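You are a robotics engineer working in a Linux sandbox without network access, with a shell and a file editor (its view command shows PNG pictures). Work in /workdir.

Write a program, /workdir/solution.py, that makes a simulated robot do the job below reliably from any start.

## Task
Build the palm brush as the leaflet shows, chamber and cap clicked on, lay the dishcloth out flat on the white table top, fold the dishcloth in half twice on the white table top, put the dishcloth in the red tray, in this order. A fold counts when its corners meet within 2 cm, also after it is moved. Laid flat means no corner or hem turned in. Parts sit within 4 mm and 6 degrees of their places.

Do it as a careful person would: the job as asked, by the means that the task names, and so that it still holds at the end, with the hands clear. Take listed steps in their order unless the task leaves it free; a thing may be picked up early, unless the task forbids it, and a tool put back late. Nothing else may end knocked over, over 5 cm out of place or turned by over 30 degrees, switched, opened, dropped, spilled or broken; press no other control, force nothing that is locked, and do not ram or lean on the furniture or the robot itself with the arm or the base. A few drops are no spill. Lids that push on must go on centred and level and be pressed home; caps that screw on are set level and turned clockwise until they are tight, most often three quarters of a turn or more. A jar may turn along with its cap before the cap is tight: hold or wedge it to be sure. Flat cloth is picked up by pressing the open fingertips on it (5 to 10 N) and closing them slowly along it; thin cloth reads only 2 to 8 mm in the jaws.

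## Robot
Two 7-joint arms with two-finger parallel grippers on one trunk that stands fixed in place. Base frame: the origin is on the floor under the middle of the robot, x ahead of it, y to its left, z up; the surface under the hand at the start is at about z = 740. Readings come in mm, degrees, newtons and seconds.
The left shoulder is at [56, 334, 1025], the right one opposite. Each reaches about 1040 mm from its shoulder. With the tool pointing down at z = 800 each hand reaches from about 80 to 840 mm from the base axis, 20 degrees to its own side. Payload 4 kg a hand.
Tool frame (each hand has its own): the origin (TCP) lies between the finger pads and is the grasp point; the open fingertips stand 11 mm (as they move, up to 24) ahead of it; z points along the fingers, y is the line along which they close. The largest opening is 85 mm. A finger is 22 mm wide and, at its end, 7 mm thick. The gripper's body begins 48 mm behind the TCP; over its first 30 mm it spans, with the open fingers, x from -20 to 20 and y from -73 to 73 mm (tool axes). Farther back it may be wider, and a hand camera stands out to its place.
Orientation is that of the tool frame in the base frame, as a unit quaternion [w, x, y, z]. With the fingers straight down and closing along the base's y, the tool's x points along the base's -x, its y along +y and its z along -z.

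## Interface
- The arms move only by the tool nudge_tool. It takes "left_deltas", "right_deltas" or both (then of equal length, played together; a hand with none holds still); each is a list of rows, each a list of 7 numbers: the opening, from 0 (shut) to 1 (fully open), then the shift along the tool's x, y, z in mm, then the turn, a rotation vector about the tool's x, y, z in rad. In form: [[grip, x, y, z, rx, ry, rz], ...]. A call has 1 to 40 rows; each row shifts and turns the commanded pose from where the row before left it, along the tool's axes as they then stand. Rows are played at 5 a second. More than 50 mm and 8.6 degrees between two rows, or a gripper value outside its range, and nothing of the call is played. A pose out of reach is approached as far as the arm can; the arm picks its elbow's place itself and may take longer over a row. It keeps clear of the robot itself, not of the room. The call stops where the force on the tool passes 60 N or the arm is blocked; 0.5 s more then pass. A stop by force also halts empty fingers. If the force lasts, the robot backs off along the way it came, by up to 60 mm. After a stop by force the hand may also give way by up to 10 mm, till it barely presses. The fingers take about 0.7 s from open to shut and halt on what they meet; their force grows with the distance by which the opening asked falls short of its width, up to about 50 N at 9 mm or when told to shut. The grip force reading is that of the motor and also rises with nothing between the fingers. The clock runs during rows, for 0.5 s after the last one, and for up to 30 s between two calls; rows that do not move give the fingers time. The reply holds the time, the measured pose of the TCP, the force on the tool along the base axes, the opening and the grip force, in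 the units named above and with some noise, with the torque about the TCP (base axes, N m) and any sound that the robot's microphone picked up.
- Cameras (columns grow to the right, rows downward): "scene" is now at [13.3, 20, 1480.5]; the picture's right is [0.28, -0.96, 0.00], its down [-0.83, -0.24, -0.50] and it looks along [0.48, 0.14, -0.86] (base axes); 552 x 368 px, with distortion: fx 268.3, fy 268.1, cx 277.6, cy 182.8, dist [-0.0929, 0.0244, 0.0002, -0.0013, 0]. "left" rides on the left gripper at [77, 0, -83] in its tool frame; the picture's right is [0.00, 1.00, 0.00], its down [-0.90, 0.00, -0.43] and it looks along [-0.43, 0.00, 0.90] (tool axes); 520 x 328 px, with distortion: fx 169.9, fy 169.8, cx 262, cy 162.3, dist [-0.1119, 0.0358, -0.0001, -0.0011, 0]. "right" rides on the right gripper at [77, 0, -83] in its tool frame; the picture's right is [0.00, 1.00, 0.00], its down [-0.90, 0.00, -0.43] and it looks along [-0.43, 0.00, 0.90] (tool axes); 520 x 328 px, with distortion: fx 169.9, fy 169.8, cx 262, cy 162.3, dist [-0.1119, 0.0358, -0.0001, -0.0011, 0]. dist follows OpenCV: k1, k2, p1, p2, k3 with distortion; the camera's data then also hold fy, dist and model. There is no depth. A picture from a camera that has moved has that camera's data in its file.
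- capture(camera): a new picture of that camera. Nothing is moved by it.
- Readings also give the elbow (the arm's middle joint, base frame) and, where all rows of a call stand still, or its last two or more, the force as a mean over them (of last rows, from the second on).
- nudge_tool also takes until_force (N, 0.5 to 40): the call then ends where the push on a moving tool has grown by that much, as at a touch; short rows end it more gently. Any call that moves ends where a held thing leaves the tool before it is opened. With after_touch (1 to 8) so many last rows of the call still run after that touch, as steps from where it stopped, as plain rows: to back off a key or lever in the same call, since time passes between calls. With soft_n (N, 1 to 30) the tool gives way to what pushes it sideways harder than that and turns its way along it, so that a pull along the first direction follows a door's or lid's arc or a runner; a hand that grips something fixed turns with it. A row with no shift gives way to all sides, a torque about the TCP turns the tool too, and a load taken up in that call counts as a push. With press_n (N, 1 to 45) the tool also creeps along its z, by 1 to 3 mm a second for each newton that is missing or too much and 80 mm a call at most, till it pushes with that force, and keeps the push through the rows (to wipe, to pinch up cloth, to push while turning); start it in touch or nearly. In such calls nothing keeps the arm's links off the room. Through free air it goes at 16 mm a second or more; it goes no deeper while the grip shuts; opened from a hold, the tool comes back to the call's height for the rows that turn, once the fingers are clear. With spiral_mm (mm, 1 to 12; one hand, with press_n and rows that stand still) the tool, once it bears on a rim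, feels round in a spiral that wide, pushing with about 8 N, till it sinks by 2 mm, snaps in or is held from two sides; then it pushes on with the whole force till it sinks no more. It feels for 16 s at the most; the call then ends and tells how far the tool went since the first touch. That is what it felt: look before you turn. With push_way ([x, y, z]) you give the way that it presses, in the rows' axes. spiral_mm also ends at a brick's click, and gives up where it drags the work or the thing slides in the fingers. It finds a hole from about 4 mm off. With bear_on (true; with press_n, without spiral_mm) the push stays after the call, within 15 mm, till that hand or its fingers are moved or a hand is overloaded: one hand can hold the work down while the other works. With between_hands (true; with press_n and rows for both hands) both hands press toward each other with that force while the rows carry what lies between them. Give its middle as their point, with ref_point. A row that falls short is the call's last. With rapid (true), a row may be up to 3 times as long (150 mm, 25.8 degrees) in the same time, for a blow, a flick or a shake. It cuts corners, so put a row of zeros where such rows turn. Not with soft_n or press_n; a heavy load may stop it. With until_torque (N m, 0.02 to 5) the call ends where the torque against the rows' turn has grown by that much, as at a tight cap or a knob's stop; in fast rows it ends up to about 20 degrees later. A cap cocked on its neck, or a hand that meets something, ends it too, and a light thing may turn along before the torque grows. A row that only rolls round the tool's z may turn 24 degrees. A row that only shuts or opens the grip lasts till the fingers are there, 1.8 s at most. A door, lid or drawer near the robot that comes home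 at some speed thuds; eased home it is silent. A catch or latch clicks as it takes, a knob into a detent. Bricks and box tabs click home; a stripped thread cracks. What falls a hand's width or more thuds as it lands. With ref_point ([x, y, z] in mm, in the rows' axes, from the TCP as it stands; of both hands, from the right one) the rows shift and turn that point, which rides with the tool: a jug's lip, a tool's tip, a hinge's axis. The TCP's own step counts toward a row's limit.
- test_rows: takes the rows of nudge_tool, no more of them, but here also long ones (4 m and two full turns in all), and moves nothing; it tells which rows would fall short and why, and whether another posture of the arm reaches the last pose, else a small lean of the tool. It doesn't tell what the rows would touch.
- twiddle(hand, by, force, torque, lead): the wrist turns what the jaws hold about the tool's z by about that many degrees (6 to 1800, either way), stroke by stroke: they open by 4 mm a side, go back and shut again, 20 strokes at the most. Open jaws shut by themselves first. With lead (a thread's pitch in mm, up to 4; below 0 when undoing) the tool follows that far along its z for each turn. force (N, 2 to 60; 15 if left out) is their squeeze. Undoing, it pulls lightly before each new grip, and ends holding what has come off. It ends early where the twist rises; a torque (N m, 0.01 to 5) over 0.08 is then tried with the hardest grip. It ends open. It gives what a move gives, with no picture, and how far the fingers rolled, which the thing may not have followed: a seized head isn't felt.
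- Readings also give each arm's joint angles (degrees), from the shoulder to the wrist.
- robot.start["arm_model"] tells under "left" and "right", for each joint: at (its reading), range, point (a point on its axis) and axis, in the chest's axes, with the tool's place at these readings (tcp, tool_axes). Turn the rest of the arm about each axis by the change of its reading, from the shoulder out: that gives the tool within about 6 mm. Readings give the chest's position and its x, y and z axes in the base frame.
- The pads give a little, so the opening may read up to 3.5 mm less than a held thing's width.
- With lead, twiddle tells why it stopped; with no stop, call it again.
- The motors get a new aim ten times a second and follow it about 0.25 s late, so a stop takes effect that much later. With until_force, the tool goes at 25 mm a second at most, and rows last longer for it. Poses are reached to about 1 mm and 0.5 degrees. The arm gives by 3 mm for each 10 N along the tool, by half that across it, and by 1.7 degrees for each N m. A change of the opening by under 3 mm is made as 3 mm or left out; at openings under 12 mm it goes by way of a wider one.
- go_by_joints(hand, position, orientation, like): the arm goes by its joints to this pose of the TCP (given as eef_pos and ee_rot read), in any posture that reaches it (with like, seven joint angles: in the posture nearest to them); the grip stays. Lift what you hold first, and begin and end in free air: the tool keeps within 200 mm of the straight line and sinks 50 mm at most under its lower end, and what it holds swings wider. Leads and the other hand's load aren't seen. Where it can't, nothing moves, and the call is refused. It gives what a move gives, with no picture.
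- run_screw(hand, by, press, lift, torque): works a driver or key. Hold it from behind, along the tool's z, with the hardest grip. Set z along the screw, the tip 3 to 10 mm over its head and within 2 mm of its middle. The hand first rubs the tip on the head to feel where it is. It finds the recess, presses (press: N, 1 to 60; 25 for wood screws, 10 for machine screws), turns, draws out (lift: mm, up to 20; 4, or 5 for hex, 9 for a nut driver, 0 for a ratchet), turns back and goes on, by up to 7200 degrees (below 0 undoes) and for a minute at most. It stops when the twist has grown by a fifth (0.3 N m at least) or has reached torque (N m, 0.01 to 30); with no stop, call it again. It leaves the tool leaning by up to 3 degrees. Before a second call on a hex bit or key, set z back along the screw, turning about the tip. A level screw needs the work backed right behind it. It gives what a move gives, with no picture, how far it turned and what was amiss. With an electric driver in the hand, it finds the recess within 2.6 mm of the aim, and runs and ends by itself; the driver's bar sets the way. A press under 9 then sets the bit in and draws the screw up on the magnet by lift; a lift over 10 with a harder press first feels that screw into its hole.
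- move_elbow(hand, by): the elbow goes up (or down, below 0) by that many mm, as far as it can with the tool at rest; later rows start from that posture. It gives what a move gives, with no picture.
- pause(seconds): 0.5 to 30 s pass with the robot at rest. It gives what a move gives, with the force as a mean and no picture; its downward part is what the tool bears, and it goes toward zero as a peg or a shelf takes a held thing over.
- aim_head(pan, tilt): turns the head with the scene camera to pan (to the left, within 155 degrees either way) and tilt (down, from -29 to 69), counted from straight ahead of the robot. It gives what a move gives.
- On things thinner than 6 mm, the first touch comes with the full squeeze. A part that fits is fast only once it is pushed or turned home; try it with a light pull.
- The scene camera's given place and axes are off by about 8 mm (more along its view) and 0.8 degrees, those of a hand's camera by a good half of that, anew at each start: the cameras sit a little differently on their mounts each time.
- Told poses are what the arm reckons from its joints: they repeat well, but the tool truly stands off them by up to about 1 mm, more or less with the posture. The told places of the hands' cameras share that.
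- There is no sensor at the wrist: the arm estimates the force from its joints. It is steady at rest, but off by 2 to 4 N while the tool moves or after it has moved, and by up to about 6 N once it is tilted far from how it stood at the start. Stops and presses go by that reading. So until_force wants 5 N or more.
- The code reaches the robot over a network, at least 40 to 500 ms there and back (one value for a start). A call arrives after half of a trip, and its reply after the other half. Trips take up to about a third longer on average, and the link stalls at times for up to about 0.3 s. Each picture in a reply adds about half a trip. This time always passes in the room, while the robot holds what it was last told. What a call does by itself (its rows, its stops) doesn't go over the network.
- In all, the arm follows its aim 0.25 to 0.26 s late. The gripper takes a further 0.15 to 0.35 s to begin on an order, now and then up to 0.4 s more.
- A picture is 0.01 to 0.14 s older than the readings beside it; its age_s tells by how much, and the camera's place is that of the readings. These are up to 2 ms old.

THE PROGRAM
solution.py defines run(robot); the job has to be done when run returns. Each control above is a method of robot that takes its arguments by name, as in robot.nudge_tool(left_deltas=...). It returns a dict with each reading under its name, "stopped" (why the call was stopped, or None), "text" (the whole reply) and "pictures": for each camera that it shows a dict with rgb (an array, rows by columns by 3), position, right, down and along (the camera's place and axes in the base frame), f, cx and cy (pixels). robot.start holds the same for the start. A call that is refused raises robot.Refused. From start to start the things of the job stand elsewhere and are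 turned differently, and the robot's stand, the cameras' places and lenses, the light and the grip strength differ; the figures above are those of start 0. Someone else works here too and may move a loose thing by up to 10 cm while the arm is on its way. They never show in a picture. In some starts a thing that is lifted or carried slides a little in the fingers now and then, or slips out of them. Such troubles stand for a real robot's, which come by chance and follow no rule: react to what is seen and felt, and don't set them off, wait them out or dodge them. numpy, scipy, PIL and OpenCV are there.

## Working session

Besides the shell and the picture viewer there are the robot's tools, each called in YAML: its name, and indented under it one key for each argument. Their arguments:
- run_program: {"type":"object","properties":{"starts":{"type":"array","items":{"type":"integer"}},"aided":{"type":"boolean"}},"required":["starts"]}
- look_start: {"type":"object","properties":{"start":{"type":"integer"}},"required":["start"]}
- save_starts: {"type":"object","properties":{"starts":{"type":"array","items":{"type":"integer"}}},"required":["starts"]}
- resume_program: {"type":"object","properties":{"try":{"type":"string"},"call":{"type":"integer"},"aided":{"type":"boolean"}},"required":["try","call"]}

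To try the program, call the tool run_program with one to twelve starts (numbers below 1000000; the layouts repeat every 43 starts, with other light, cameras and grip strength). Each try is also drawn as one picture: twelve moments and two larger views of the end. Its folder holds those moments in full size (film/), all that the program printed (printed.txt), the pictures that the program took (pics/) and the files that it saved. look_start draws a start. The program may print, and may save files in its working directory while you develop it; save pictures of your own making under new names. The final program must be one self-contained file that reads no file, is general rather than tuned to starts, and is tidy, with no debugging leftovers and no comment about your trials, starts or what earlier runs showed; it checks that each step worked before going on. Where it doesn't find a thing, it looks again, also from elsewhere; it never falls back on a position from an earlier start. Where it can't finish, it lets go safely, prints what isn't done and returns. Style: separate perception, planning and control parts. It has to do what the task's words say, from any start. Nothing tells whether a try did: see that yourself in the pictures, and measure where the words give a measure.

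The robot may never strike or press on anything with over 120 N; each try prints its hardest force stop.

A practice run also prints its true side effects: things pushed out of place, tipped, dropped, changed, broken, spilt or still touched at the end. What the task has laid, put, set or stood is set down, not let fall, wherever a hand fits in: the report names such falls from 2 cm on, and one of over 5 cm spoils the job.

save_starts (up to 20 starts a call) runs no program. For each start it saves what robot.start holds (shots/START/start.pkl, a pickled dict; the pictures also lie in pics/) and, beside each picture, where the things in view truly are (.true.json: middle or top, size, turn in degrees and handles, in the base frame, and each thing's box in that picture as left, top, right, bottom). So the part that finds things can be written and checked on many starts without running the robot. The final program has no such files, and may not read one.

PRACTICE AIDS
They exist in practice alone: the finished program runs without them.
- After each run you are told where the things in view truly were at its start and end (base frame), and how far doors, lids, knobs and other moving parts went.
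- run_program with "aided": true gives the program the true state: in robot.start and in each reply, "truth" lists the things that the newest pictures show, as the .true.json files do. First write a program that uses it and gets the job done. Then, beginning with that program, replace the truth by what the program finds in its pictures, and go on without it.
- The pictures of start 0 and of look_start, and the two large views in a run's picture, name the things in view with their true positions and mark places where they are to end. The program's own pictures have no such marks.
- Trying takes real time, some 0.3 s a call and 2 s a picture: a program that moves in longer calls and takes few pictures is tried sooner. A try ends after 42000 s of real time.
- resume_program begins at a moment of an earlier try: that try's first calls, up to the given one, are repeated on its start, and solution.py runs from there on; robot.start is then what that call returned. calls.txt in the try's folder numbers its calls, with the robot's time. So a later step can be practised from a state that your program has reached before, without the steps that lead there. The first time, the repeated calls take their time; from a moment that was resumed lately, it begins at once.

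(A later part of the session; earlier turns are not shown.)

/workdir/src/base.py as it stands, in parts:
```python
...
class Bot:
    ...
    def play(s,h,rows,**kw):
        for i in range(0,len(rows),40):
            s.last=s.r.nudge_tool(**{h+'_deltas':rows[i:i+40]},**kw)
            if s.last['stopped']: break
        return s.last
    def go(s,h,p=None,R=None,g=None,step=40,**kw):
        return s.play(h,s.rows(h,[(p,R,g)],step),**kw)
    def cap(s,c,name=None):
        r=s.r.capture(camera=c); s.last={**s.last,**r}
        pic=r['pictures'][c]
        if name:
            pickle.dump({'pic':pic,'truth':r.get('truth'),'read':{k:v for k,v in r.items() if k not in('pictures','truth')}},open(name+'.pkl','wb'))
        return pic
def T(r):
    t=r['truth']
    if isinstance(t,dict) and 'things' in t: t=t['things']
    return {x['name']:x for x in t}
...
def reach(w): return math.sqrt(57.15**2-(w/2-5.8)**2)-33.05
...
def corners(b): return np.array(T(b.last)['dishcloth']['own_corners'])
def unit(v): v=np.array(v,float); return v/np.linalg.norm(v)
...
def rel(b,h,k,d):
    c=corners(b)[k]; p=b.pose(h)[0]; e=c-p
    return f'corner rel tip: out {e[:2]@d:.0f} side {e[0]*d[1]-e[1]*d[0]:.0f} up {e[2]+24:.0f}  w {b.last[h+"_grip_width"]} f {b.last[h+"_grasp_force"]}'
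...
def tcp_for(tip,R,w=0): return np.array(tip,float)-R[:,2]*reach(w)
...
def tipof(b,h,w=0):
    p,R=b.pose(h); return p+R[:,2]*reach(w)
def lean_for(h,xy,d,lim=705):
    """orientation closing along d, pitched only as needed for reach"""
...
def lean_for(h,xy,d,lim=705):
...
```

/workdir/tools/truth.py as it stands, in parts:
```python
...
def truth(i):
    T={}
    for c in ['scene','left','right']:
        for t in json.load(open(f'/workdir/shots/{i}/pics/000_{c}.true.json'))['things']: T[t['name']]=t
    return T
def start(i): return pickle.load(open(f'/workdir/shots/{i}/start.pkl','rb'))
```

```bash
cd /workdir && ls . src tools runs && cat src/base.py
```

```text
.:
pics
runs
shots
solution.py
src
start0
tools
v

runs:
004_start0
005_start1
006_start19
007_start0
008_start0
009_start0
010_start0
011_start0
012_start0
013_start0
014_start0
015_start0
016_start0

src:
base.py
exp1.py
exp10.py
exp11.py
exp12.py
exp2.py
exp3.py
exp4.py
exp5.py
exp6.py
exp7.py
exp8.py
exp9.py

tools:
montage.py
truth.py
import math, time, pickle, os
import numpy as np, cv2
from scipy.spatial.transform import Rotation as Rot

def quat2R(q): return Rot.from_quat([q[1],q[2],q[3],q[0]]).as_matrix()
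def R2quat(R):
    x,y,z,w=Rot.from_matrix(R).as_quat(); return [w,x,y,z]
DOWN=np.array([[-1,0,0],[0,1,0],[0,0,-1.]])
def Rz(d): return Rot.from_euler('z',d,degrees=True).as_matrix()
def Ry(d): return Rot.from_euler('y',d,degrees=True).as_matrix()
def Rx(d): return Rot.from_euler('x',d,degrees=True).as_matrix()
def down(yaw=0,pitch=0,roll=0): return Rz(yaw)@DOWN@Ry(pitch)@Rx(roll)

class Bot:
    def __init__(s,robot):
        s.r=robot; s.last=robot.start; s.grip={h:min(1,robot.start[h+'_grip_width']/85) for h in('left','right')}
    def pose(s,h): return np.array(s.last[h+'_eef_pos'],float),quat2R(s.last[h+'_ee_rot'])
    def rows(s,h,way,step=40,turn=7.5):
        p,R=s.pose(h); rows=[]
        for w in way:
            q,S,g=w[:3]; st=w[3] if len(w)>3 else step
            q=p if q is None else np.array(q,float); S=R if S is None else S
            if g is None: g=s.grip[h]
            rv=Rot.from_matrix(R.T@S).as_rotvec()
            n=max(1,int(math.ceil(max(np.linalg.norm(q-p)/st,np.degrees(np.linalg.norm(rv))/turn))))
            g0=s.grip[h]
            for i in range(n):
                Ri=R@Rot.from_rotvec(rv*i/n).as_matrix()
                rows.append([float(g0+(g-g0)*(i+1)/n)]+list(map(float,Ri.T@(q-p)/n))+list(map(float,rv/n)))
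            s.grip[h]=g; p,R=q,S
        return rows
    def play(s,h,rows,**kw):
        for i in range(0,len(rows),40):
            s.last=s.r.nudge_tool(**{h+'_deltas':rows[i:i+40]},**kw)
            if s.last['stopped']: break
        return s.last
    def go(s,h,p=None,R=None,g=None,step=40,**kw):
        return s.play(h,s.rows(h,[(p,R,g)],step),**kw)
    def cap(s,c,name=None):
        r=s.r.capture(camera=c); s.last={**s.last,**r}
        pic=r['pictures'][c]
        if name:
            pickle.dump({'pic':pic,'truth':r.get('truth'),'read':{k:v for k,v in r.items() if k not in('pictures','truth')}},open(name+'.pkl','wb'))
        return pic
def T(r):
    t=r['truth']
    if isinstance(t,dict) and 'things' in t: t=t['things']
    return {x['name']:x for x in t}
def st(b,h,tag=''):
    l=b.last; print(tag,l['time'],l[h+'_eef_pos'],'F',l[h+'_wrist_force'],'w',l[h+'_grip_width'],l[h+'_grasp_force'],[x[:220] for x in l['text'].split('\n') if not x.startswith(('left_','right_','time','chest','head','right joints','left joints'))])
def reach(w): return math.sqrt(57.15**2-(w/2-5.8)**2)-33.05
def rows2(b,way,step=30,turn=6):
    """way: list of {hand:(p,R,g)} (optional key 'step')"""
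    cur={h:b.pose(h) for h in('left','right')}
    hands=sorted({h for w in way for h in w if h!='step'})
    rows={h:[] for h in hands}
    for w in way:
        tg={}; n=1; stp=w.get('step',step)
        for h in hands:
            p,R=cur[h]; q,S,g=w.get(h,(None,None,None))
            q=p if q is None else np.array(q,float); S=R if S is None else S; g=b.grip[h] if g is None else g
            rv=Rot.from_matrix(R.T@S).as_rotvec(); tg[h]=(q,S,g,rv)
            n=max(n,int(math.ceil(max(np.linalg.norm(q-p)/stp,np.degrees(np.linalg.norm(rv))/turn))))
        for h in hands:
            p,R=cur[h]; q,S,g,rv=tg[h]; g0=b.grip[h]
            for i in range(n):
                Ri=R@Rot.from_rotvec(rv*i/n).as_matrix()
                rows[h].append([float(min(1,max(0,g0+(g-g0)*(i+1)/n)))]+list(map(float,Ri.T@(q-p)/n))+list(map(float,rv/n)))
            b.grip[h]=g; cur[h]=(q,S)
    return rows
def go2(b,way,step=30,turn=6,**kw):
    if isinstance(way,dict): way=[way]
    rows=rows2(b,way,step,turn); n=len(next(iter(rows.values())))
    for i in range(0,n,40):
        b.last=b.r.nudge_tool(**{h+'_deltas':r[i:i+40] for h,r in rows.items()},**kw)
        x=[x[:200] for x in b.last['text'].split('\n') if 'reach' in x or 'stopped' in x or 'heard' in x]
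        if x: print('  !',b.last['time'],x)
        if b.last['stopped']: break
    return b.last
def cl(b,tag=''):
    t=T(b.last).get('dishcloth')
    print('  cloth',tag,b.last['time'],t and ([[int(v) for v in c] for c in t['own_corners']],t['top_z'],t['lies_open'],{k:v for k,v in t.items() if k not in('own_corners','top_z','lies_open','corners','name','box')}))
    return t
def pinch(b,h,xy,R,w0=40,f=7,n=10,z0=790,zt=740):
    b.go(h,[xy[0],xy[1],z0],R,w0/85)
    b.go(h,[xy[0],xy[1],zt+reach(w0)-8],R,step=4,until_force=5)
    z=b.pose(h)[0][2]
    b.play(h,[[w0/85,0,0,0,0,0,0]]*2+[[w0/85*(1-(i+1)/n),0,0,0,0,0,0] for i in range(n)]+[[0,0,0,0,0,0,0]]*2,press_n=f)
    b.grip[h]=0
    st(b,h,f'pinch (tip {z-reach(w0):.1f})')
def corners(b): return np.array(T(b.last)['dishcloth']['own_corners'])
def unit(v): v=np.array(v,float); return v/np.linalg.norm(v)
def ang(v): return math.degrees(math.atan2(v[1],v[0]))
def yaw_for(closing,lo=-180):
    """yaw in [lo,lo+180) whose closing line is along vector"""
    return (ang(closing)-90-lo)%180+lo
def wipe(b,h,xy,d,dist,R,f=3,g=0.15):
    b.go(h,[*xy,790],R,g)
    b.go(h,[*xy,757],R,step=4,until_force=5); z=b.pose(h)[0][2]
    n=int(math.ceil(dist/8)); v=R.T@np.array([d[0],d[1],0])*dist/n
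    b.play(h,[[g,*map(float,v),0,0,0]]*n,press_n=f); st(b,h,f'wipe z{z:.1f}')
    p=b.pose(h)[0]; b.go(h,[p[0],p[1],800],R)
def pinch2(b,h,xy,R,w0=30,f=7,ws=None,shift=0,z0=780,zt=740,quiet=False):
    """shift: tool-y travel during closing"""
    b.go(h,[xy[0],xy[1],z0],R,w0/85)
    b.go(h,[xy[0],xy[1],zt+reach(w0)-6],R,step=4,until_force=5)
    z=b.pose(h)[0][2]; t0=b.last['time']
    if ws is None: ws=[w for w in np.arange(w0-6,12,-6)]+[0]
    rows=[[w0/85,0,0,0,0,0,0]]; wp=w0
    for w in ws:
        rows.append([w/85,0,shift*(wp-w)/w0,0,0,0,0]); wp=w
    rows+=[[0,0,0,0,0,0,0]]*2
    b.play(h,rows,press_n=f); b.grip[h]=0
    if not quiet: st(b,h,f'pinch (tip {z-reach(w0):.1f}, {b.last["time"]-t0:.1f}s)')
def rel(b,h,k,d):
    c=corners(b)[k]; p=b.pose(h)[0]; e=c-p
    return f'corner rel tip: out {e[:2]@d:.0f} side {e[0]*d[1]-e[1]*d[0]:.0f} up {e[2]+24:.0f}  w {b.last[h+"_grip_width"]} f {b.last[h+"_grasp_force"]}'
def sides(b):
    c=corners(b); return [int(np.linalg.norm(c[i]-c[(i+1)%4])) for i in range(4)],[int(np.linalg.norm(c[i]-c[i+2])) for i in range(2)]
SH={'left':np.array([56,334.]),'right':np.array([56,-334.])}
def leaned(h,xy,yaw,lim=700):
    v=np.array(xy[:2])-SH[h]; r=np.linalg.norm(v); a=math.degrees(math.asin(min(0.7,max(0,(r-lim)/300))))
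    u=v/r
    return Rot.from_rotvec(np.radians(a)*np.array([u[1],-u[0],0])).as_matrix()@down(yaw)
def tcp_for(tip,R,w=0): return np.array(tip,float)-R[:,2]*reach(w)
def pinch3(b,h,tip,R,w0,press=1.8,z0=755,rows=None):
    """position-controlled pinch; tip=xy"""
    b.go(h,tcp_for([*tip,z0],R,w0),R,w0/85)
    b.go(h,tcp_for([*tip,734],R,w0),R,step=4,until_force=5)
    zt=(b.pose(h)[0]+R[:,2]*reach(w0))[2]
    n=rows or max(2,int(w0/7)); ws=list(np.linspace(w0,12,n))[1:]+[0]
    rr=[[w0/85,0,0,press,0,0,0]]; wp=w0
    for w in ws:
        rr.append([w/85,0,0,float(reach(wp)-reach(w))-0.02,0,0,0]); wp=w
    rr+=[[0,0,0,0,0,0,0]]*3
    t0=b.last['time']; b.play(h,rr); b.grip[h]=0
    return f"tip{zt:.1f} F{b.last[h+'_wrist_force'][2]} t{b.last['time']-t0:.1f} {b.last['stopped'] or ''}"
def tipof(b,h,w=0):
    p,R=b.pose(h); return p+R[:,2]*reach(w)
def lean_for(h,xy,d,lim=705):
    """orientation closing along d, pitched only as needed for reach"""
    lo=-200 if h=='right' else -215
    R=down(yaw_for(d,lo)); v=np.array(xy[:2])-SH[h]; x=R[:2,0]
    for a in range(0,45,2):
        for s in (1,-1):
            S=R@Ry(s*a)
            if np.linalg.norm(v-310*S[:2,2])<=lim: return S
    return S
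def diag(c,k): return unit(unit(c[k]-c[(k+1)%4])+unit(c[k]-c[k-1]))
def tips(d):
    return {h:(tcp_for(v[0],v[1]),v[1],v[2] if len(v)>2 else None) for h,v in d.items()}
def gap(b,i,j): c=corners(b); return [int(x) for x in c[i]-c[j]]
def pinch3(b,h,tip,R,w0,press=1.5,z0=752):
    b.go(h,tcp_for([*tip,z0],R,w0),R,w0/85)
    b.go(h,tcp_for([*tip,732],R,w0),R,step=4,until_force=5)
    zt=tipof(b,h,w0)[2]; up=R.T@[0,0,1.]
    rr=[[w0/85,*map(float,-up*press),0,0,0]]; wp=w0
    for w in ([24,4.5] if w0<50 else [w0-20,24,4.5]):
        rr.append([w/85,0,0,float(reach(wp)-reach(w)),0,0,0]); wp=w
    b.play(h,rr)
    b.play(h,[[wp/85,*map(float,up*(press+1.5)),0,0,0]])
    b.play(h,[[0,0,0,0,0,0,0]]); b.grip[h]=0
    return f"tip{zt:.1f} j7 {b.last[h+'_joint angles'][6]}"
def lean_for(h,xy,d,lim=705):
    v=np.array(xy[:2])-SH[h]; az=ang(v)
    lo=az-178 if h=='right' else az-8
    R=down(yaw_for(d,lo))
    for a in range(0,45,2):
        for s in (1,-1):
            S=R@Ry(s*a)
            if np.linalg.norm(v-310*S[:2,2])<=lim: return S
    return S
```

```bash
cd /workdir && cat src/exp11.py && echo ------------- && cat src/exp12.py && cat tools/montage.py tools/truth.py
```

```text
def run(robot):
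    b=Bot(robot)
    t=T(robot.start)['dishcloth']
    c=np.array(t['own_corners'])[:,:2]; m=np.array(t['centre'][:2])
    robot.aim_head(pan=-25,tilt=55)
    D={'right':unit(c[2]-m),'left':unit(unit(c[3]-m)+[.3,0])}; K={'right':2,'left':3}
    P={h:c[K[h]]-D[h]*(28-22) for h in K}; R={h:lean_for(h,P[h],D[h]) for h in K}
    go2(b,tips({h:([*P[h],850],R[h],44/85) for h in K}))
    for h in K: print(h,pinch3(b,h,P[h],R[h],44),rel(b,h,K[h],D[h]))
    go2(b,tips({h:([*P[h],850],R[h]) for h in K}))
    x0=330; yc=-280
    R={'right':lean_for('right',[x0+290,yc-130],[1,-1]),'left':lean_for('left',[x0+290,yc+130],[1,1.3])}
    def W(x,z,s): return tips({'right':([x,yc-s/2,z],R['right']),'left':([x,yc+s/2,z],R['left'])})
    s=240
    go2(b,W(500,1050,s)); go2(b,W(x0-20,1050,s))
    f0=b.last['right_wrist_force'][1]-b.last['left_wrist_force'][1]
    while s<290:
        s+=5; go2(b,W(x0-20,1050,s)); f=b.last['right_wrist_force'][1]-b.last['left_wrist_force'][1]; print(s,f-f0,sides(b))
        if f-f0>6: break
    s-=5
    go2(b,[W(x0-10,1030,s),W(x0+130,885,s)],step=20); cl(b)
    go2(b,[W(x0+255,760,s),W(x0+280,744,s)],step=15); cl(b)
    go2(b,{h:(None,None,35/85) for h in K}); cl(b)
    go2(b,W(x0+280,820,s)); cl(b); print(sides(b)); b.cap('scene')
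    # fold
    c=corners(b)[:,:2]
    D={h:diag(c,K[h]) for h in K}; D['left']=unit(D['left']+[0,.2]); P={h:c[K[h]]-D[h]*(28-22) for h in K}; R={h:lean_for(h,P[h],D[h]) for h in K}
    go2(b,tips({h:([*P[h],800],R[h],44/85) for h in K}))
    for h in K: b.cap(h)
    for h in K: print(h,pinch3(b,h,P[h],R[h],44),rel(b,h,K[h],D[h]))
    print(sides(b)); b.cap('scene')
-------------
def wf(b,h): return f"[{b.last['time']-b.t0:.1f}s w{b.last[h+'_grip_width']} f{b.last[h+'_grasp_force']} Fz{b.last[h+'_wrist_force'][2]}]"
def trial(b,k,ws,press,a=28,w0=44):
    h='right'
    c=corners(b)[:,:2]; d=diag(c,k)
    R=down(yaw_for(d,-190)); xy=c[k]-d*(a-w0/2)
    b.go(h,[*xy,800],R,w0/85)
    b.go(h,tcp_for([*xy,750],R,w0),R)
    b.go(h,tcp_for([*xy,734],R,w0),R,step=4,until_force=5); b.t0=b.last['time']; s=wf(b,h)
    rr=[[w0/85,0,0,press,0,0,0]]; wp=w0
    for w in ws:
        rr.append([w/85,0,0,float(reach(wp)-reach(w)),0,0,0]); wp=w
    b.play(h,rr); s+=wf(b,h)
    b.play(h,[[wp/85,0,0,-press-1.5,0,0,0]]); s+=wf(b,h)
    b.play(h,[[0,0,0,0,0,0,0]]); s+=wf(b,h); b.grip[h]=0
    b.go(h,[*(xy-d*25),830],R,step=15); s+=' | '+rel(b,h,k,d)
    b.go(h,[*(xy+d*6),769],R,step=15)
    b.go(h,None,None,35/85)
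    b.go(h,[*(xy+d*6),810],R)
    c2=corners(b); print(k,ws,press,s,'sides',[int(np.linalg.norm(c[k]-c[j])) for j in((k+1)%4,k-1)],'->',[int(np.linalg.norm(c2[k]-c2[j])) for j in((k+1)%4,k-1)])
def run(robot):
    b=Bot(robot)
    for v in (([4],1.5),([30,16,4],1.0),([30,16,5],0.3),([24,7],1.5)):
        for k in (1,2,0): trial(b,k,*v)
import sys, cv2, numpy as np
def montage(files, cols, scale=1.0, labels=None, crop=None):
    ims=[]
    for i,f in enumerate(files):
        im=cv2.imread(f) if isinstance(f,str) else f
        if crop: im=im[crop[1]:crop[3],crop[0]:crop[2]]
        im=cv2.resize(im,None,fx=scale,fy=scale,interpolation=cv2.INTER_CUBIC if scale>1 else cv2.INTER_AREA)
        if labels: cv2.putText(im,str(labels[i]),(3,15),0,0.5,(0,255,255),1)
        ims.append(im)
    h=max(i.shape[0] for i in ims); w=max(i.shape[1] for i in ims)
    rows=(len(ims)+cols-1)//cols
    out=np.zeros((rows*h,cols*w,3),np.uint8)
    for i,im in enumerate(ims):
        out[(i//cols)*h:(i//cols)*h+im.shape[0],(i%cols)*w:(i%cols)*w+im.shape[1]]=im
    return out
if __name__=='__main__':
    out=sys.argv[1]; cols=int(sys.argv[2]); scale=float(sys.argv[3]); files=sys.argv[4:]
    cv2.imwrite(out,montage(files,cols,scale,[f.split('/')[-1][:-4] for f in files]))
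import json,pickle
def truth(i):
    T={}
    for c in ['scene','left','right']:
        for t in json.load(open(f'/workdir/shots/{i}/pics/000_{c}.true.json'))['things']: T[t['name']]=t
    return T
def start(i): return pickle.load(open(f'/workdir/shots/{i}/start.pkl','rb'))
```

View /workdir/start0/pics/000_scene.png

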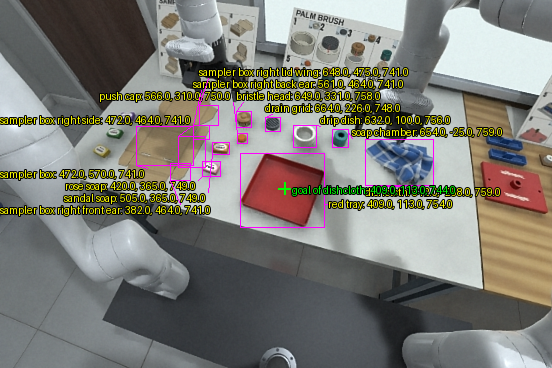

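```bash
cd /workdir && ls runs/016_start0 runs/016_start0/film runs/016_start0/pics && cat runs/016_start0/printed.txt | head -40 && python -c "
import sys; sys.path.insert(0,'tools')
from truth import *
import json
print(json.dumps(truth(0)['dishcloth']))
for i in range(43):
    t=truth(i).get('dishcloth')
    print(i,[[int(v) for v in c] for c in t['own_corners']],t['top_z'],t['lies_open'])
"
```

```text
runs/016_start0:
calls.txt
film
film.png
pics
printed.txt
solution.py

runs/016_start0/film:
00_0s.png
01_7s.png
02_16s.png
03_27s.png
04_33s.png
05_38s.png
06_52s.png
07_52s.png
08_59s.png
09_65s.png
10_67s.png
11_67s.png

runs/016_start0/pics:
000_left.json
000_left.png
000_right.json
000_right.png
000_scene.json
000_scene.png
037_scene.json
037_scene.png
039_right.json
039_right.png
040_left.json
040_left.png
053_scene.json
053_scene.png
right tip741.6 j7 57.0 corner rel tip: out 21 side -1 up -2  w 0.0 f 40.0
left tip743.2 j7 151.2 corner rel tip: out 27 side 2 up -4  w 0.0 f 40.2
245 0.30000000000000004 ([88, 151, 270, 156], [200, 232])
250 1.0 ([88, 151, 270, 156], [200, 232])
255 0.6000000000000001 ([88, 151, 270, 156], [200, 232])
260 1.1 ([88, 151, 270, 156], [200, 232])
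265 -0.6000000000000001 ([88, 151, 270, 156], [200, 232])
270 1.3 ([88, 151, 270, 156], [200, 232])
275 1.4000000000000001 ([88, 151, 270, 156], [200, 232])
280 -0.6000000000000001 ([88, 151, 270, 156], [200, 232])
285 0.29999999999999993 ([88, 151, 270, 156], [200, 232])
290 1.4000000000000001 ([88, 151, 270, 156], [200, 232])
  cloth  46.1 ([[576, -237, 741], [590, -324, 741], [739, -354, 741], [650, -99, 741]], 802.0, 0.44, {'centre': [619.0, -255.0, 757.0]})
  cloth  49.5 ([[576, -237, 741], [590, -324, 741], [739, -354, 741], [650, -99, 741]], 802.0, 0.44, {'centre': [619.0, -255.0, 757.0]})
  cloth  50.9 ([[576, -237, 741], [590, -324, 741], [739, -354, 741], [650, -99, 741]], 802.0, 0.44, {'centre': [619.0, -255.0, 757.0]})
  cloth  52.2 ([[576, -237, 741], [590, -324, 741], [739, -354, 741], [650, -99, 741]], 802.0, 0.44, {'centre': [619.0, -255.0, 757.0]})
([88, 151, 270, 156], [200, 232])
right tip741.6 j7 54.3 corner rel tip: out 0 side -1 up -1  w 1.7 f 49.8
left tip743.2 j7 129.9 corner rel tip: out 16 side 19 up -4  w 0.0 f 36.9
([92, 146, 268, 170], [195, 247])
{"name": "dishcloth", "centre": [612.0, -258.0, 759.0], "corners": [[517.0, -240.0, 770.0], [626.0, -347.0, 756.0], [721.0, -338.0, 741.0], [642.0, -118.0, 741.0]], "top_z": 801.0, "own_corners": [[576.0, -238.0, 741.0], [589.0, -326.0, 741.0], [721.0, -338.0, 741.0], [642.0, -118.0, 741.0]], "lies_open": 0.34, "box": [162, 155, 252, 217]}
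0 [[576, -238, 741], [589, -326, 741], [721, -338, 741], [642, -118, 741]] 801.0 0.34
1 [[546, -189, 741], [561, -283, 741], [709, -300, 741], [679, -110, 745]] 803.0 0.33
2 [[604, -242, 742], [598, -336, 741], [737, -324, 741], [733, -159, 745]] 801.0 0.3
3 [[495, -256, 741], [465, -327, 745], [598, -353, 741], [604, -167, 742]] 793.0 0.28
4 [[546, -235, 741], [556, -335, 741], [715, -317, 742], [617, -139, 763]] 794.0 0.3
5 [[492, -155, 741], [514, -251, 744], [612, -216, 741], [598, -61, 754]] 793.0 0.26
6 [[599, -199, 741], [610, -298, 741], [732, -310, 741], [660, -114, 741]] 800.0 0.33
7 [[567, -252, 741], [554, -343, 741], [673, -333, 741], [633, -177, 741]] 795.0 0.3
8 [[532, -222, 741], [527, -336, 746], [654, -329, 741], [658, -180, 754]] 795.0 0.25
9 [[606, -280, 741], [617, -375, 741], [792, -356, 742], [681, -155, 741]] 797.0 0.39
10 [[465, -209, 741], [515, -290, 741], [638, -240, 741], [522, -71, 741]] 800.0 0.38
11 [[486, -239, 741], [504, -342, 741], [641, -360, 741], [616, -161, 741]] 804.0 0.35
12 [[547, -237, 741], [535, -316, 741], [671, -327, 741], [645, -142, 744]] 797.0 0.27
13 [[644, -335, 741], [617, -421, 741], [729, -464, 741], [750, -276, 741]] 796.0 0.28
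14 [[551, -240, 743], [530, -334, 743], [692, -393, 741], [642, -161, 741]] 797.0 0.36
15 [[514, -217, 741], [525, -306, 741], [634, -307, 741], [617, -110, 741]] 796.0 0.32
16 [[555, -193, 741], [529, -290, 741], [643, -319, 741], [662, -128, 741]] 803.0 0.34
17 [[679, -175, 741], [677, -260, 741], [814, -247, 741], [730, -69, 741]] 799.0 0.36
18 [[552, -252, 741], [571, -349, 741], [671, -359, 741], [627, -143, 741]] 803.0 0.36
19 [[499, -212, 741], [533, -331, 741], [695, -354, 741], [594, -142, 741]] 797.0 0.37
20 [[551, -259, 741], [550, -340, 743], [648, -375, 741], [653, -175, 741]] 799.0 0.31
21 [[552, -246, 741], [533, -329, 741], [660, -363, 741], [677, -161, 741]] 797.0 0.35
22 [[494, -245, 741], [477, -326, 741], [626, -334, 741], [581, -150, 741]] 801.0 0.28
23 [[589, -314, 743], [583, -408, 748], [741, -388, 741], [659, -200, 741]] 786.0 0.32
24 [[588, -248, 741], [575, -349, 741], [675, -337, 741], [622, -191, 743]] 790.0 0.29
25 [[509, -242, 741], [536, -343, 746], [641, -319, 741], [569, -166, 741]] 798.0 0.28
26 [[597, -284, 741], [600, -374, 741], [710, -378, 741], [631, -215, 741]] 796.0 0.32
27 [[528, -221, 741], [527, -333, 741], [617, -345, 741], [595, -170, 741]] 795.0 0.29
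28 [[555, -284, 741], [541, -373, 741], [669, -436, 742], [643, -210, 741]] 801.0 0.33
29 [[470, -266, 741], [529, -352, 741], [639, -289, 745], [550, -158, 741]] 797.0 0.29
30 [[516, -267, 741], [506, -350, 742], [618, -363, 741], [621, -175, 741]] 799.0 0.29
31 [[537, -261, 741], [533, -343, 741], [664, -354, 741], [664, -174, 741]] 798.0 0.3
32 [[603, -132, 741], [578, -220, 741], [694, -279, 741], [724, -73, 745]] 799.0 0.29
33 [[594, -224, 741], [580, -310, 741], [695, -331, 741], [718, -142, 741]] 798.0 0.32
34 [[555, -245, 741], [562, -331, 741], [720, -361, 741], [664, -131, 741]] 799.0 0.4
35 [[613, -258, 741], [603, -340, 741], [763, -385, 741], [665, -139, 741]] 795.0 0.4
36 [[531, -246, 741], [541, -351, 741], [665, -371, 741], [682, -178, 741]] 800.0 0.39
37 [[614, -194, 741], [594, -275, 741], [705, -325, 741], [727, -123, 741]] 800.0 0.34
38 [[564, -204, 741], [595, -302, 741], [704, -285, 741], [641, -103, 752]] 801.0 0.3
39 [[525, -152, 741], [523, -258, 743], [642, -278, 741], [657, -87, 741]] 797.0 0.32
40 [[465, -197, 742], [527, -297, 741], [671, -293, 744], [565, -74, 741]] 801.0 0.4
41 [[508, -261, 741], [556, -351, 741], [691, -350, 741], [587, -133, 741]] 803.0 0.38
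42 [[523, -296, 743], [530, -373, 741], [687, -387, 741], [607, -160, 741]] 793.0 0.4
```

```bash
cd /workdir && python tools/montage.py v/a.png 2 1.6 runs/016_start0/pics/039_right.png runs/016_start0/pics/040_left.png runs/016_start0/pics/037_scene.png runs/016_start0/pics/053_scene.png; cat runs/015_start0/printed.txt | head -30; ls runs/007_start0/pics runs/009_start0/pics
```

```text
1 [4] 1.5 [0.0s w43.9 f0.5 Fz1.3][1.5s w4.1 f1.8 Fz2.9][2.3s w4.1 f0.1 Fz-1.8][3.5s w1.7 f50.3 Fz-0.6] | corner rel tip: out 0 side -0 up -0  w 1.7 f 50.4 sides [294, 295] -> [289, 289]
2 [4] 1.5 [0.0s w43.7 f0.5 Fz2.6][1.6s w4.1 f0.9 Fz2.1][2.4s w3.6 f0.4 Fz0.6][3.8s w1.9 f49.7 Fz0.4] | corner rel tip: out -0 side 0 up -1  w 1.9 f 49.8 sides [268, 289] -> [262, 283]
0 [4] 1.5 [0.0s w43.7 f0.6 Fz2.3][1.5s w3.6 f0.7 Fz3.8][2.3s w3.6 f0.3 Fz-2.1][3.9s w1.7 f49.8 Fz-2.2] | corner rel tip: out 0 side 2 up -1  w 1.7 f 49.7 sides [289, 273] -> [275, 263]
1 [30, 16, 4] 1.0 [0.0s w42.5 f0.0 Fz0.5][2.7s w3.6 f0.8 Fz3.5][3.5s w3.6 f0.2 Fz1.3][4.8s w1.7 f49.8 Fz-1.9] | corner rel tip: out 1 side 0 up -1  w 1.7 f 50.1 sides [285, 275] -> [281, 273]
2 [30, 16, 4] 1.0 [0.0s w43.7 f0.3 Fz1.9][7.3s w4.3 f0.7 Fz2.8][8.2s w4.3 f0.6 Fz-1.9][9.4s w1.7 f49.2 Fz-0.9] | corner rel tip: out 0 side 1 up -0  w 1.7 f 49.2 sides [267, 281] -> [265, 280]
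0 [30, 16, 4] 1.0 [0.0s w43.7 f0.0 Fz1.2][2.5s w4.1 f0.0 Fz2.1][3.3s w4.1 f0.5 Fz-0.7][4.5s w1.7 f49.5 Fz-0.6] | corner rel tip: out 0 side -7 up 14  w 1.7 f 50.1 sides [275, 269] -> [281, 278]
1 [30, 16, 5] 0.3 [0.0s w42.7 f0.1 Fz1.6][7.5s w4.3 f0.1 Fz2.2][8.3s w4.3 f0.0 Fz-0.3][9.6s w1.7 f49.7 Fz-0.3] | corner rel tip: out 1 side 1 up -1  w 1.7 f 49.4 sides [279, 281] -> [280, 281]
2 [30, 16, 5] 0.3 [0.0s w43.7 f0.4 Fz1.7][11.1s w5.3 f0.1 Fz-0.2][11.9s w5.3 f0.0 Fz-2.3][13.3s w1.7 f49.9 Fz-1.6] | corner rel tip: out 0 side 0 up -1  w 1.7 f 49.7 sides [270, 280] -> [268, 280]
0 [30, 16, 5] 0.3 [0.0s w43.7 f0.2 Fz1.0][7.7s w10.1 f1.8 Fz3.0][9.2s w5.3 f0.0 Fz-0.8][10.4s w1.7 f28.6 Fz-0.8] | corner rel tip: out 0 side -7 up 10  w 1.7 f 29.6 sides [283, 279] -> [274, 279]
1 [24, 7] 1.5 [0.0s w44.9 f0.5 Fz0.2][1.7s w6.5 f1.0 Fz4.8][2.4s w6.0 f0.6 Fz-1.0][3.9s w1.9 f48.5 Fz-0.9] | corner rel tip: out 1 side 0 up -0  w 1.9 f 48.6 sides [280, 274] -> [277, 275]
2 [24, 7] 1.5 [0.0s w44.4 f0.2 Fz0.8][1.8s w6.7 f1.5 Fz3.7][2.6s w6.5 f0.2 Fz-1.5][4.0s w1.7 f42.3 Fz-1.6] | corner rel tip: out 0 side 2 up -1  w 1.7 f 42.2 sides [278, 277] -> [279, 277]
0 [24, 7] 1.5 [0.0s w44.9 f0.5 Fz0.5][2.8s w7.9 f0.1 Fz1.3][3.6s w7.9 f0.1 Fz-0.7][5.0s w1.7 f50.2 Fz-0.4] | corner rel tip: out 0 side -1 up 19  w 1.7 f 50.3 sides [276, 277] -> [276, 279]
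runs/007_start0/pics:
000_left.json
000_left.png
000_right.json
000_right.png
000_scene.json
000_scene.png
004_right.json
004_right.png
009_right.json
009_right.png
011_right.json
011_right.png
013_left.json
013_left.png
019_left.json
019_left.png
021_scene.json
021_scene.png
023_scene.json
023_scene.png
028_scene.json
028_scene.png
029_left.json
029_left.png
030_right.json
030_right.png

runs/009_start0/pics:
054_scene.json
054_scene.png
061_right.json
061_right.png
083_right.json
083_right.png
```

View /workdir/v/a.png

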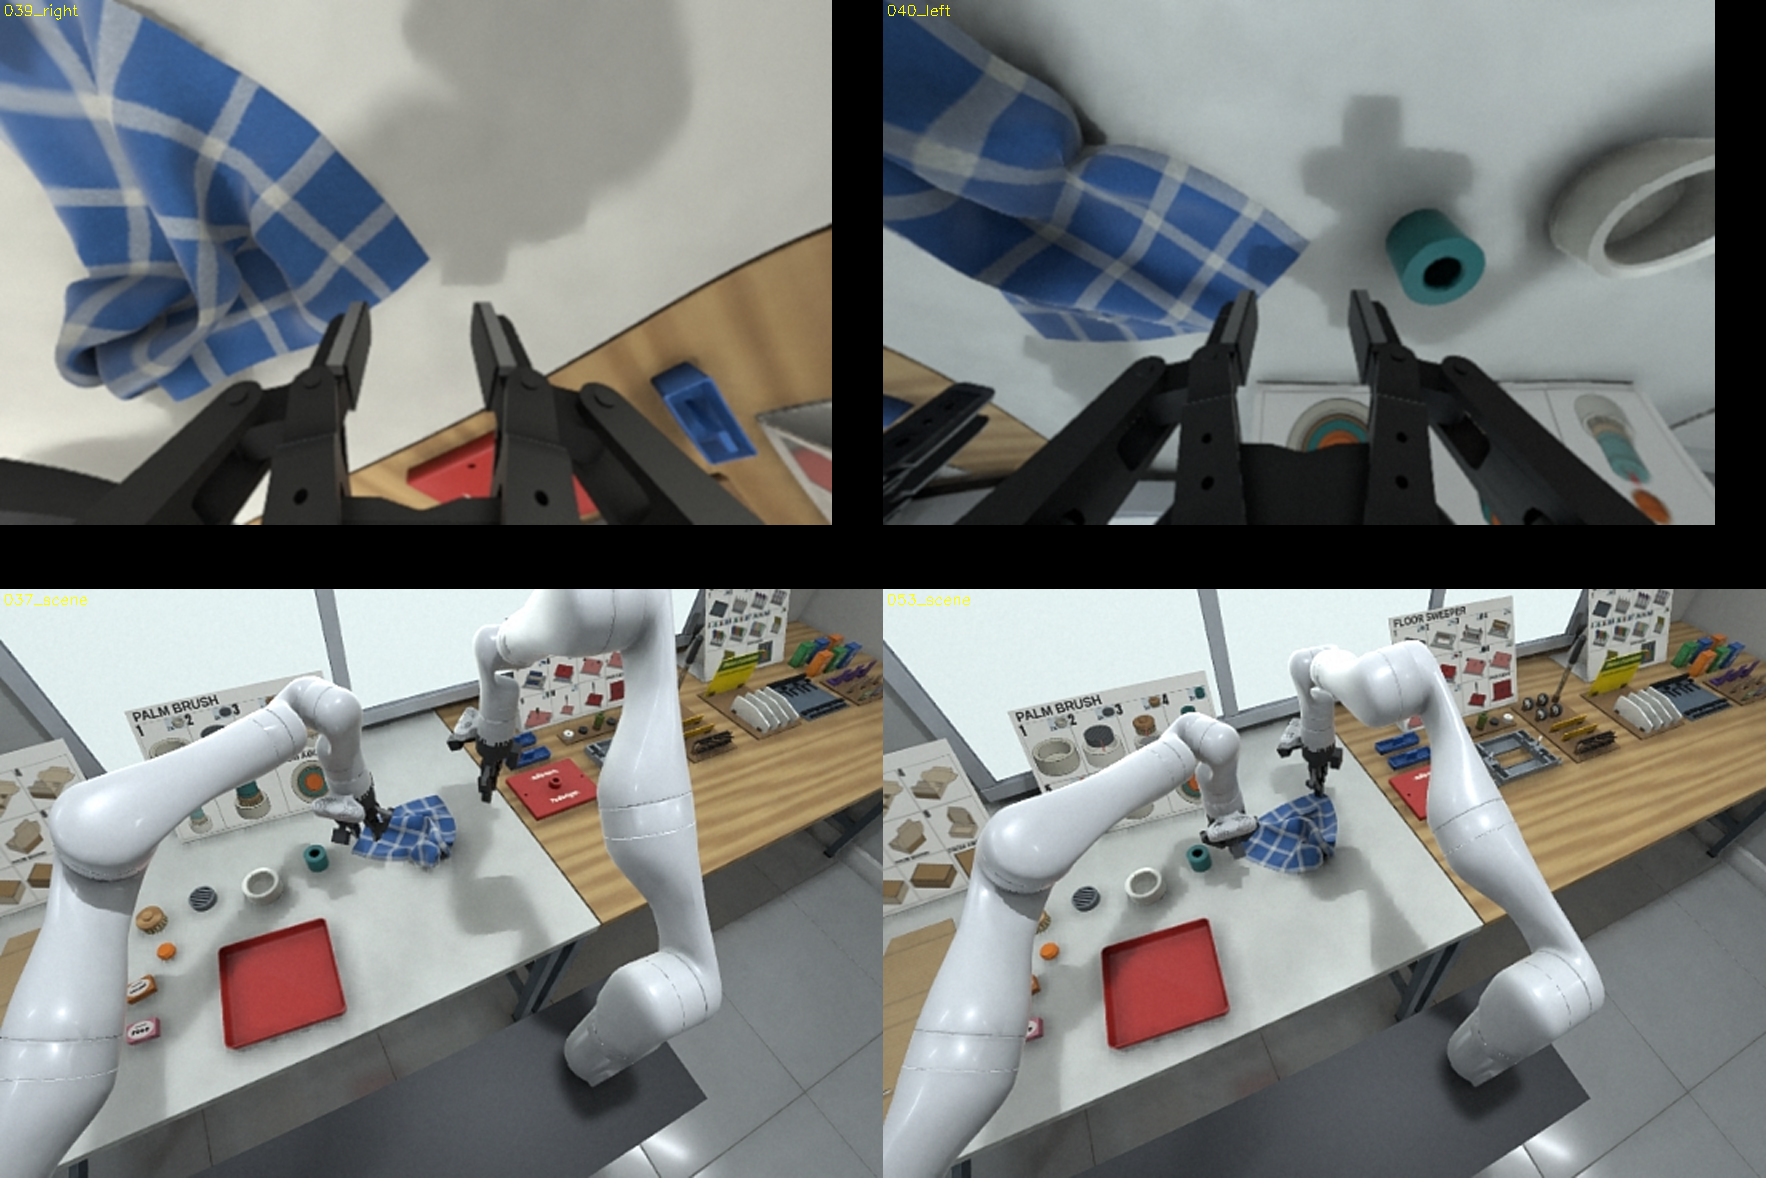

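```bash
cd /workdir && cat >> src/base.py <<'EOF'
def startno():
    import re
    m=re.findall(r'start(\d+)',os.getcwd()); return int(m[-1]) if m else -1
def rolled(R,d,deg):
    """tilt so that the finger on the +d side is lower"""
    return Rot.from_rotvec(np.radians(deg)*np.array([-d[1],d[0],0])).as_matrix()@R
def pinch4(b,h,tip,R,w0,mode,z0=756):
    b.go(h,tcp_for([*tip,z0],R,w0),R,w0/85)
    b.go(h,tcp_for([*tip,730],R,w0),R,step=4,until_force=5)
    zt=tipof(b,h,w0)[2]; up=R.T@[0,0,1.]; t0=b.last['time']; F0=b.last[h+'_wrist_force'][2]
    if mode[0]=='pos':
        _,press,ws=mode
        rr=[[w0/85,*map(float,-up*press),0,0,0]]; wp=w0
        for w in ws:
            rr.append([w/85,0,0,float(reach(wp)-reach(w)),0,0,0]); wp=w
        b.play(h,rr)
    else:
        _,f,ws=mode; press=1.5
        b.play(h,[[w0/85,0,0,0,0,0,0]]*2+[[w/85,0,0,0,0,0,0] for w in ws],press_n=f); wp=ws[-1]
    F1=b.last[h+'_wrist_force'][2]; z1=tipof(b,h,wp)[2]; t1=b.last['time']; w1=b.last[h+'_grip_width']
    b.play(h,[[wp/85,*map(float,up*(press+1.5)),0,0,0]])
    b.play(h,[[0,0,0,0,0,0,0]]); b.grip[h]=0
    return f"tip{zt:.1f}>{z1:.1f} F{F0}>{F1} w{w1} t{t1-t0:.1f}"
EOF
cat > src/exp13.py <<'EOF'
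V=[('press',28,44,0,('n',8,[38,32,26,20,14,4.5])),
   ('hard',28,44,0,('pos',3.5,[24,4.5])),
   ('roll',28,44,2.5,('pos',2,[24,4.5])),
   ('both',48,40,0,('n',8,[34,28,22,16,12,4.5]))]
def run(robot):
    b=Bot(robot); n=startno(); h='right'
    name,a,w0,roll,mode=V[n%4]
    t=T(robot.start)['dishcloth']; m=np.array(t['centre'][:2]); c0=np.array(t['own_corners'])
    for k in (2,3):
        c=c0[:,:2] if k==2 else corners(b)[:,:2]
        d=unit(c[k]-m); P=c[k]-d*(a-w0/2); R=rolled(lean_for(h,P,d),d,roll)
        b.go(h,tcp_for([*P,850],R,w0),R,w0/85); b.cap(h,f'c{k}')
        s=pinch4(b,h,P,R,w0,mode)
        b.go(h,tcp_for([*P,800],R),R)
        print(name,k,c0[k],s,rel(b,h,k,d))
        b.go(h,tcp_for([*P,744],R),R); b.go(h,None,None,35/85); b.go(h,tcp_for([*P,860],R),R)
EOF
cat src/base.py src/exp13.py > solution.py
```

```text
(no output)
```

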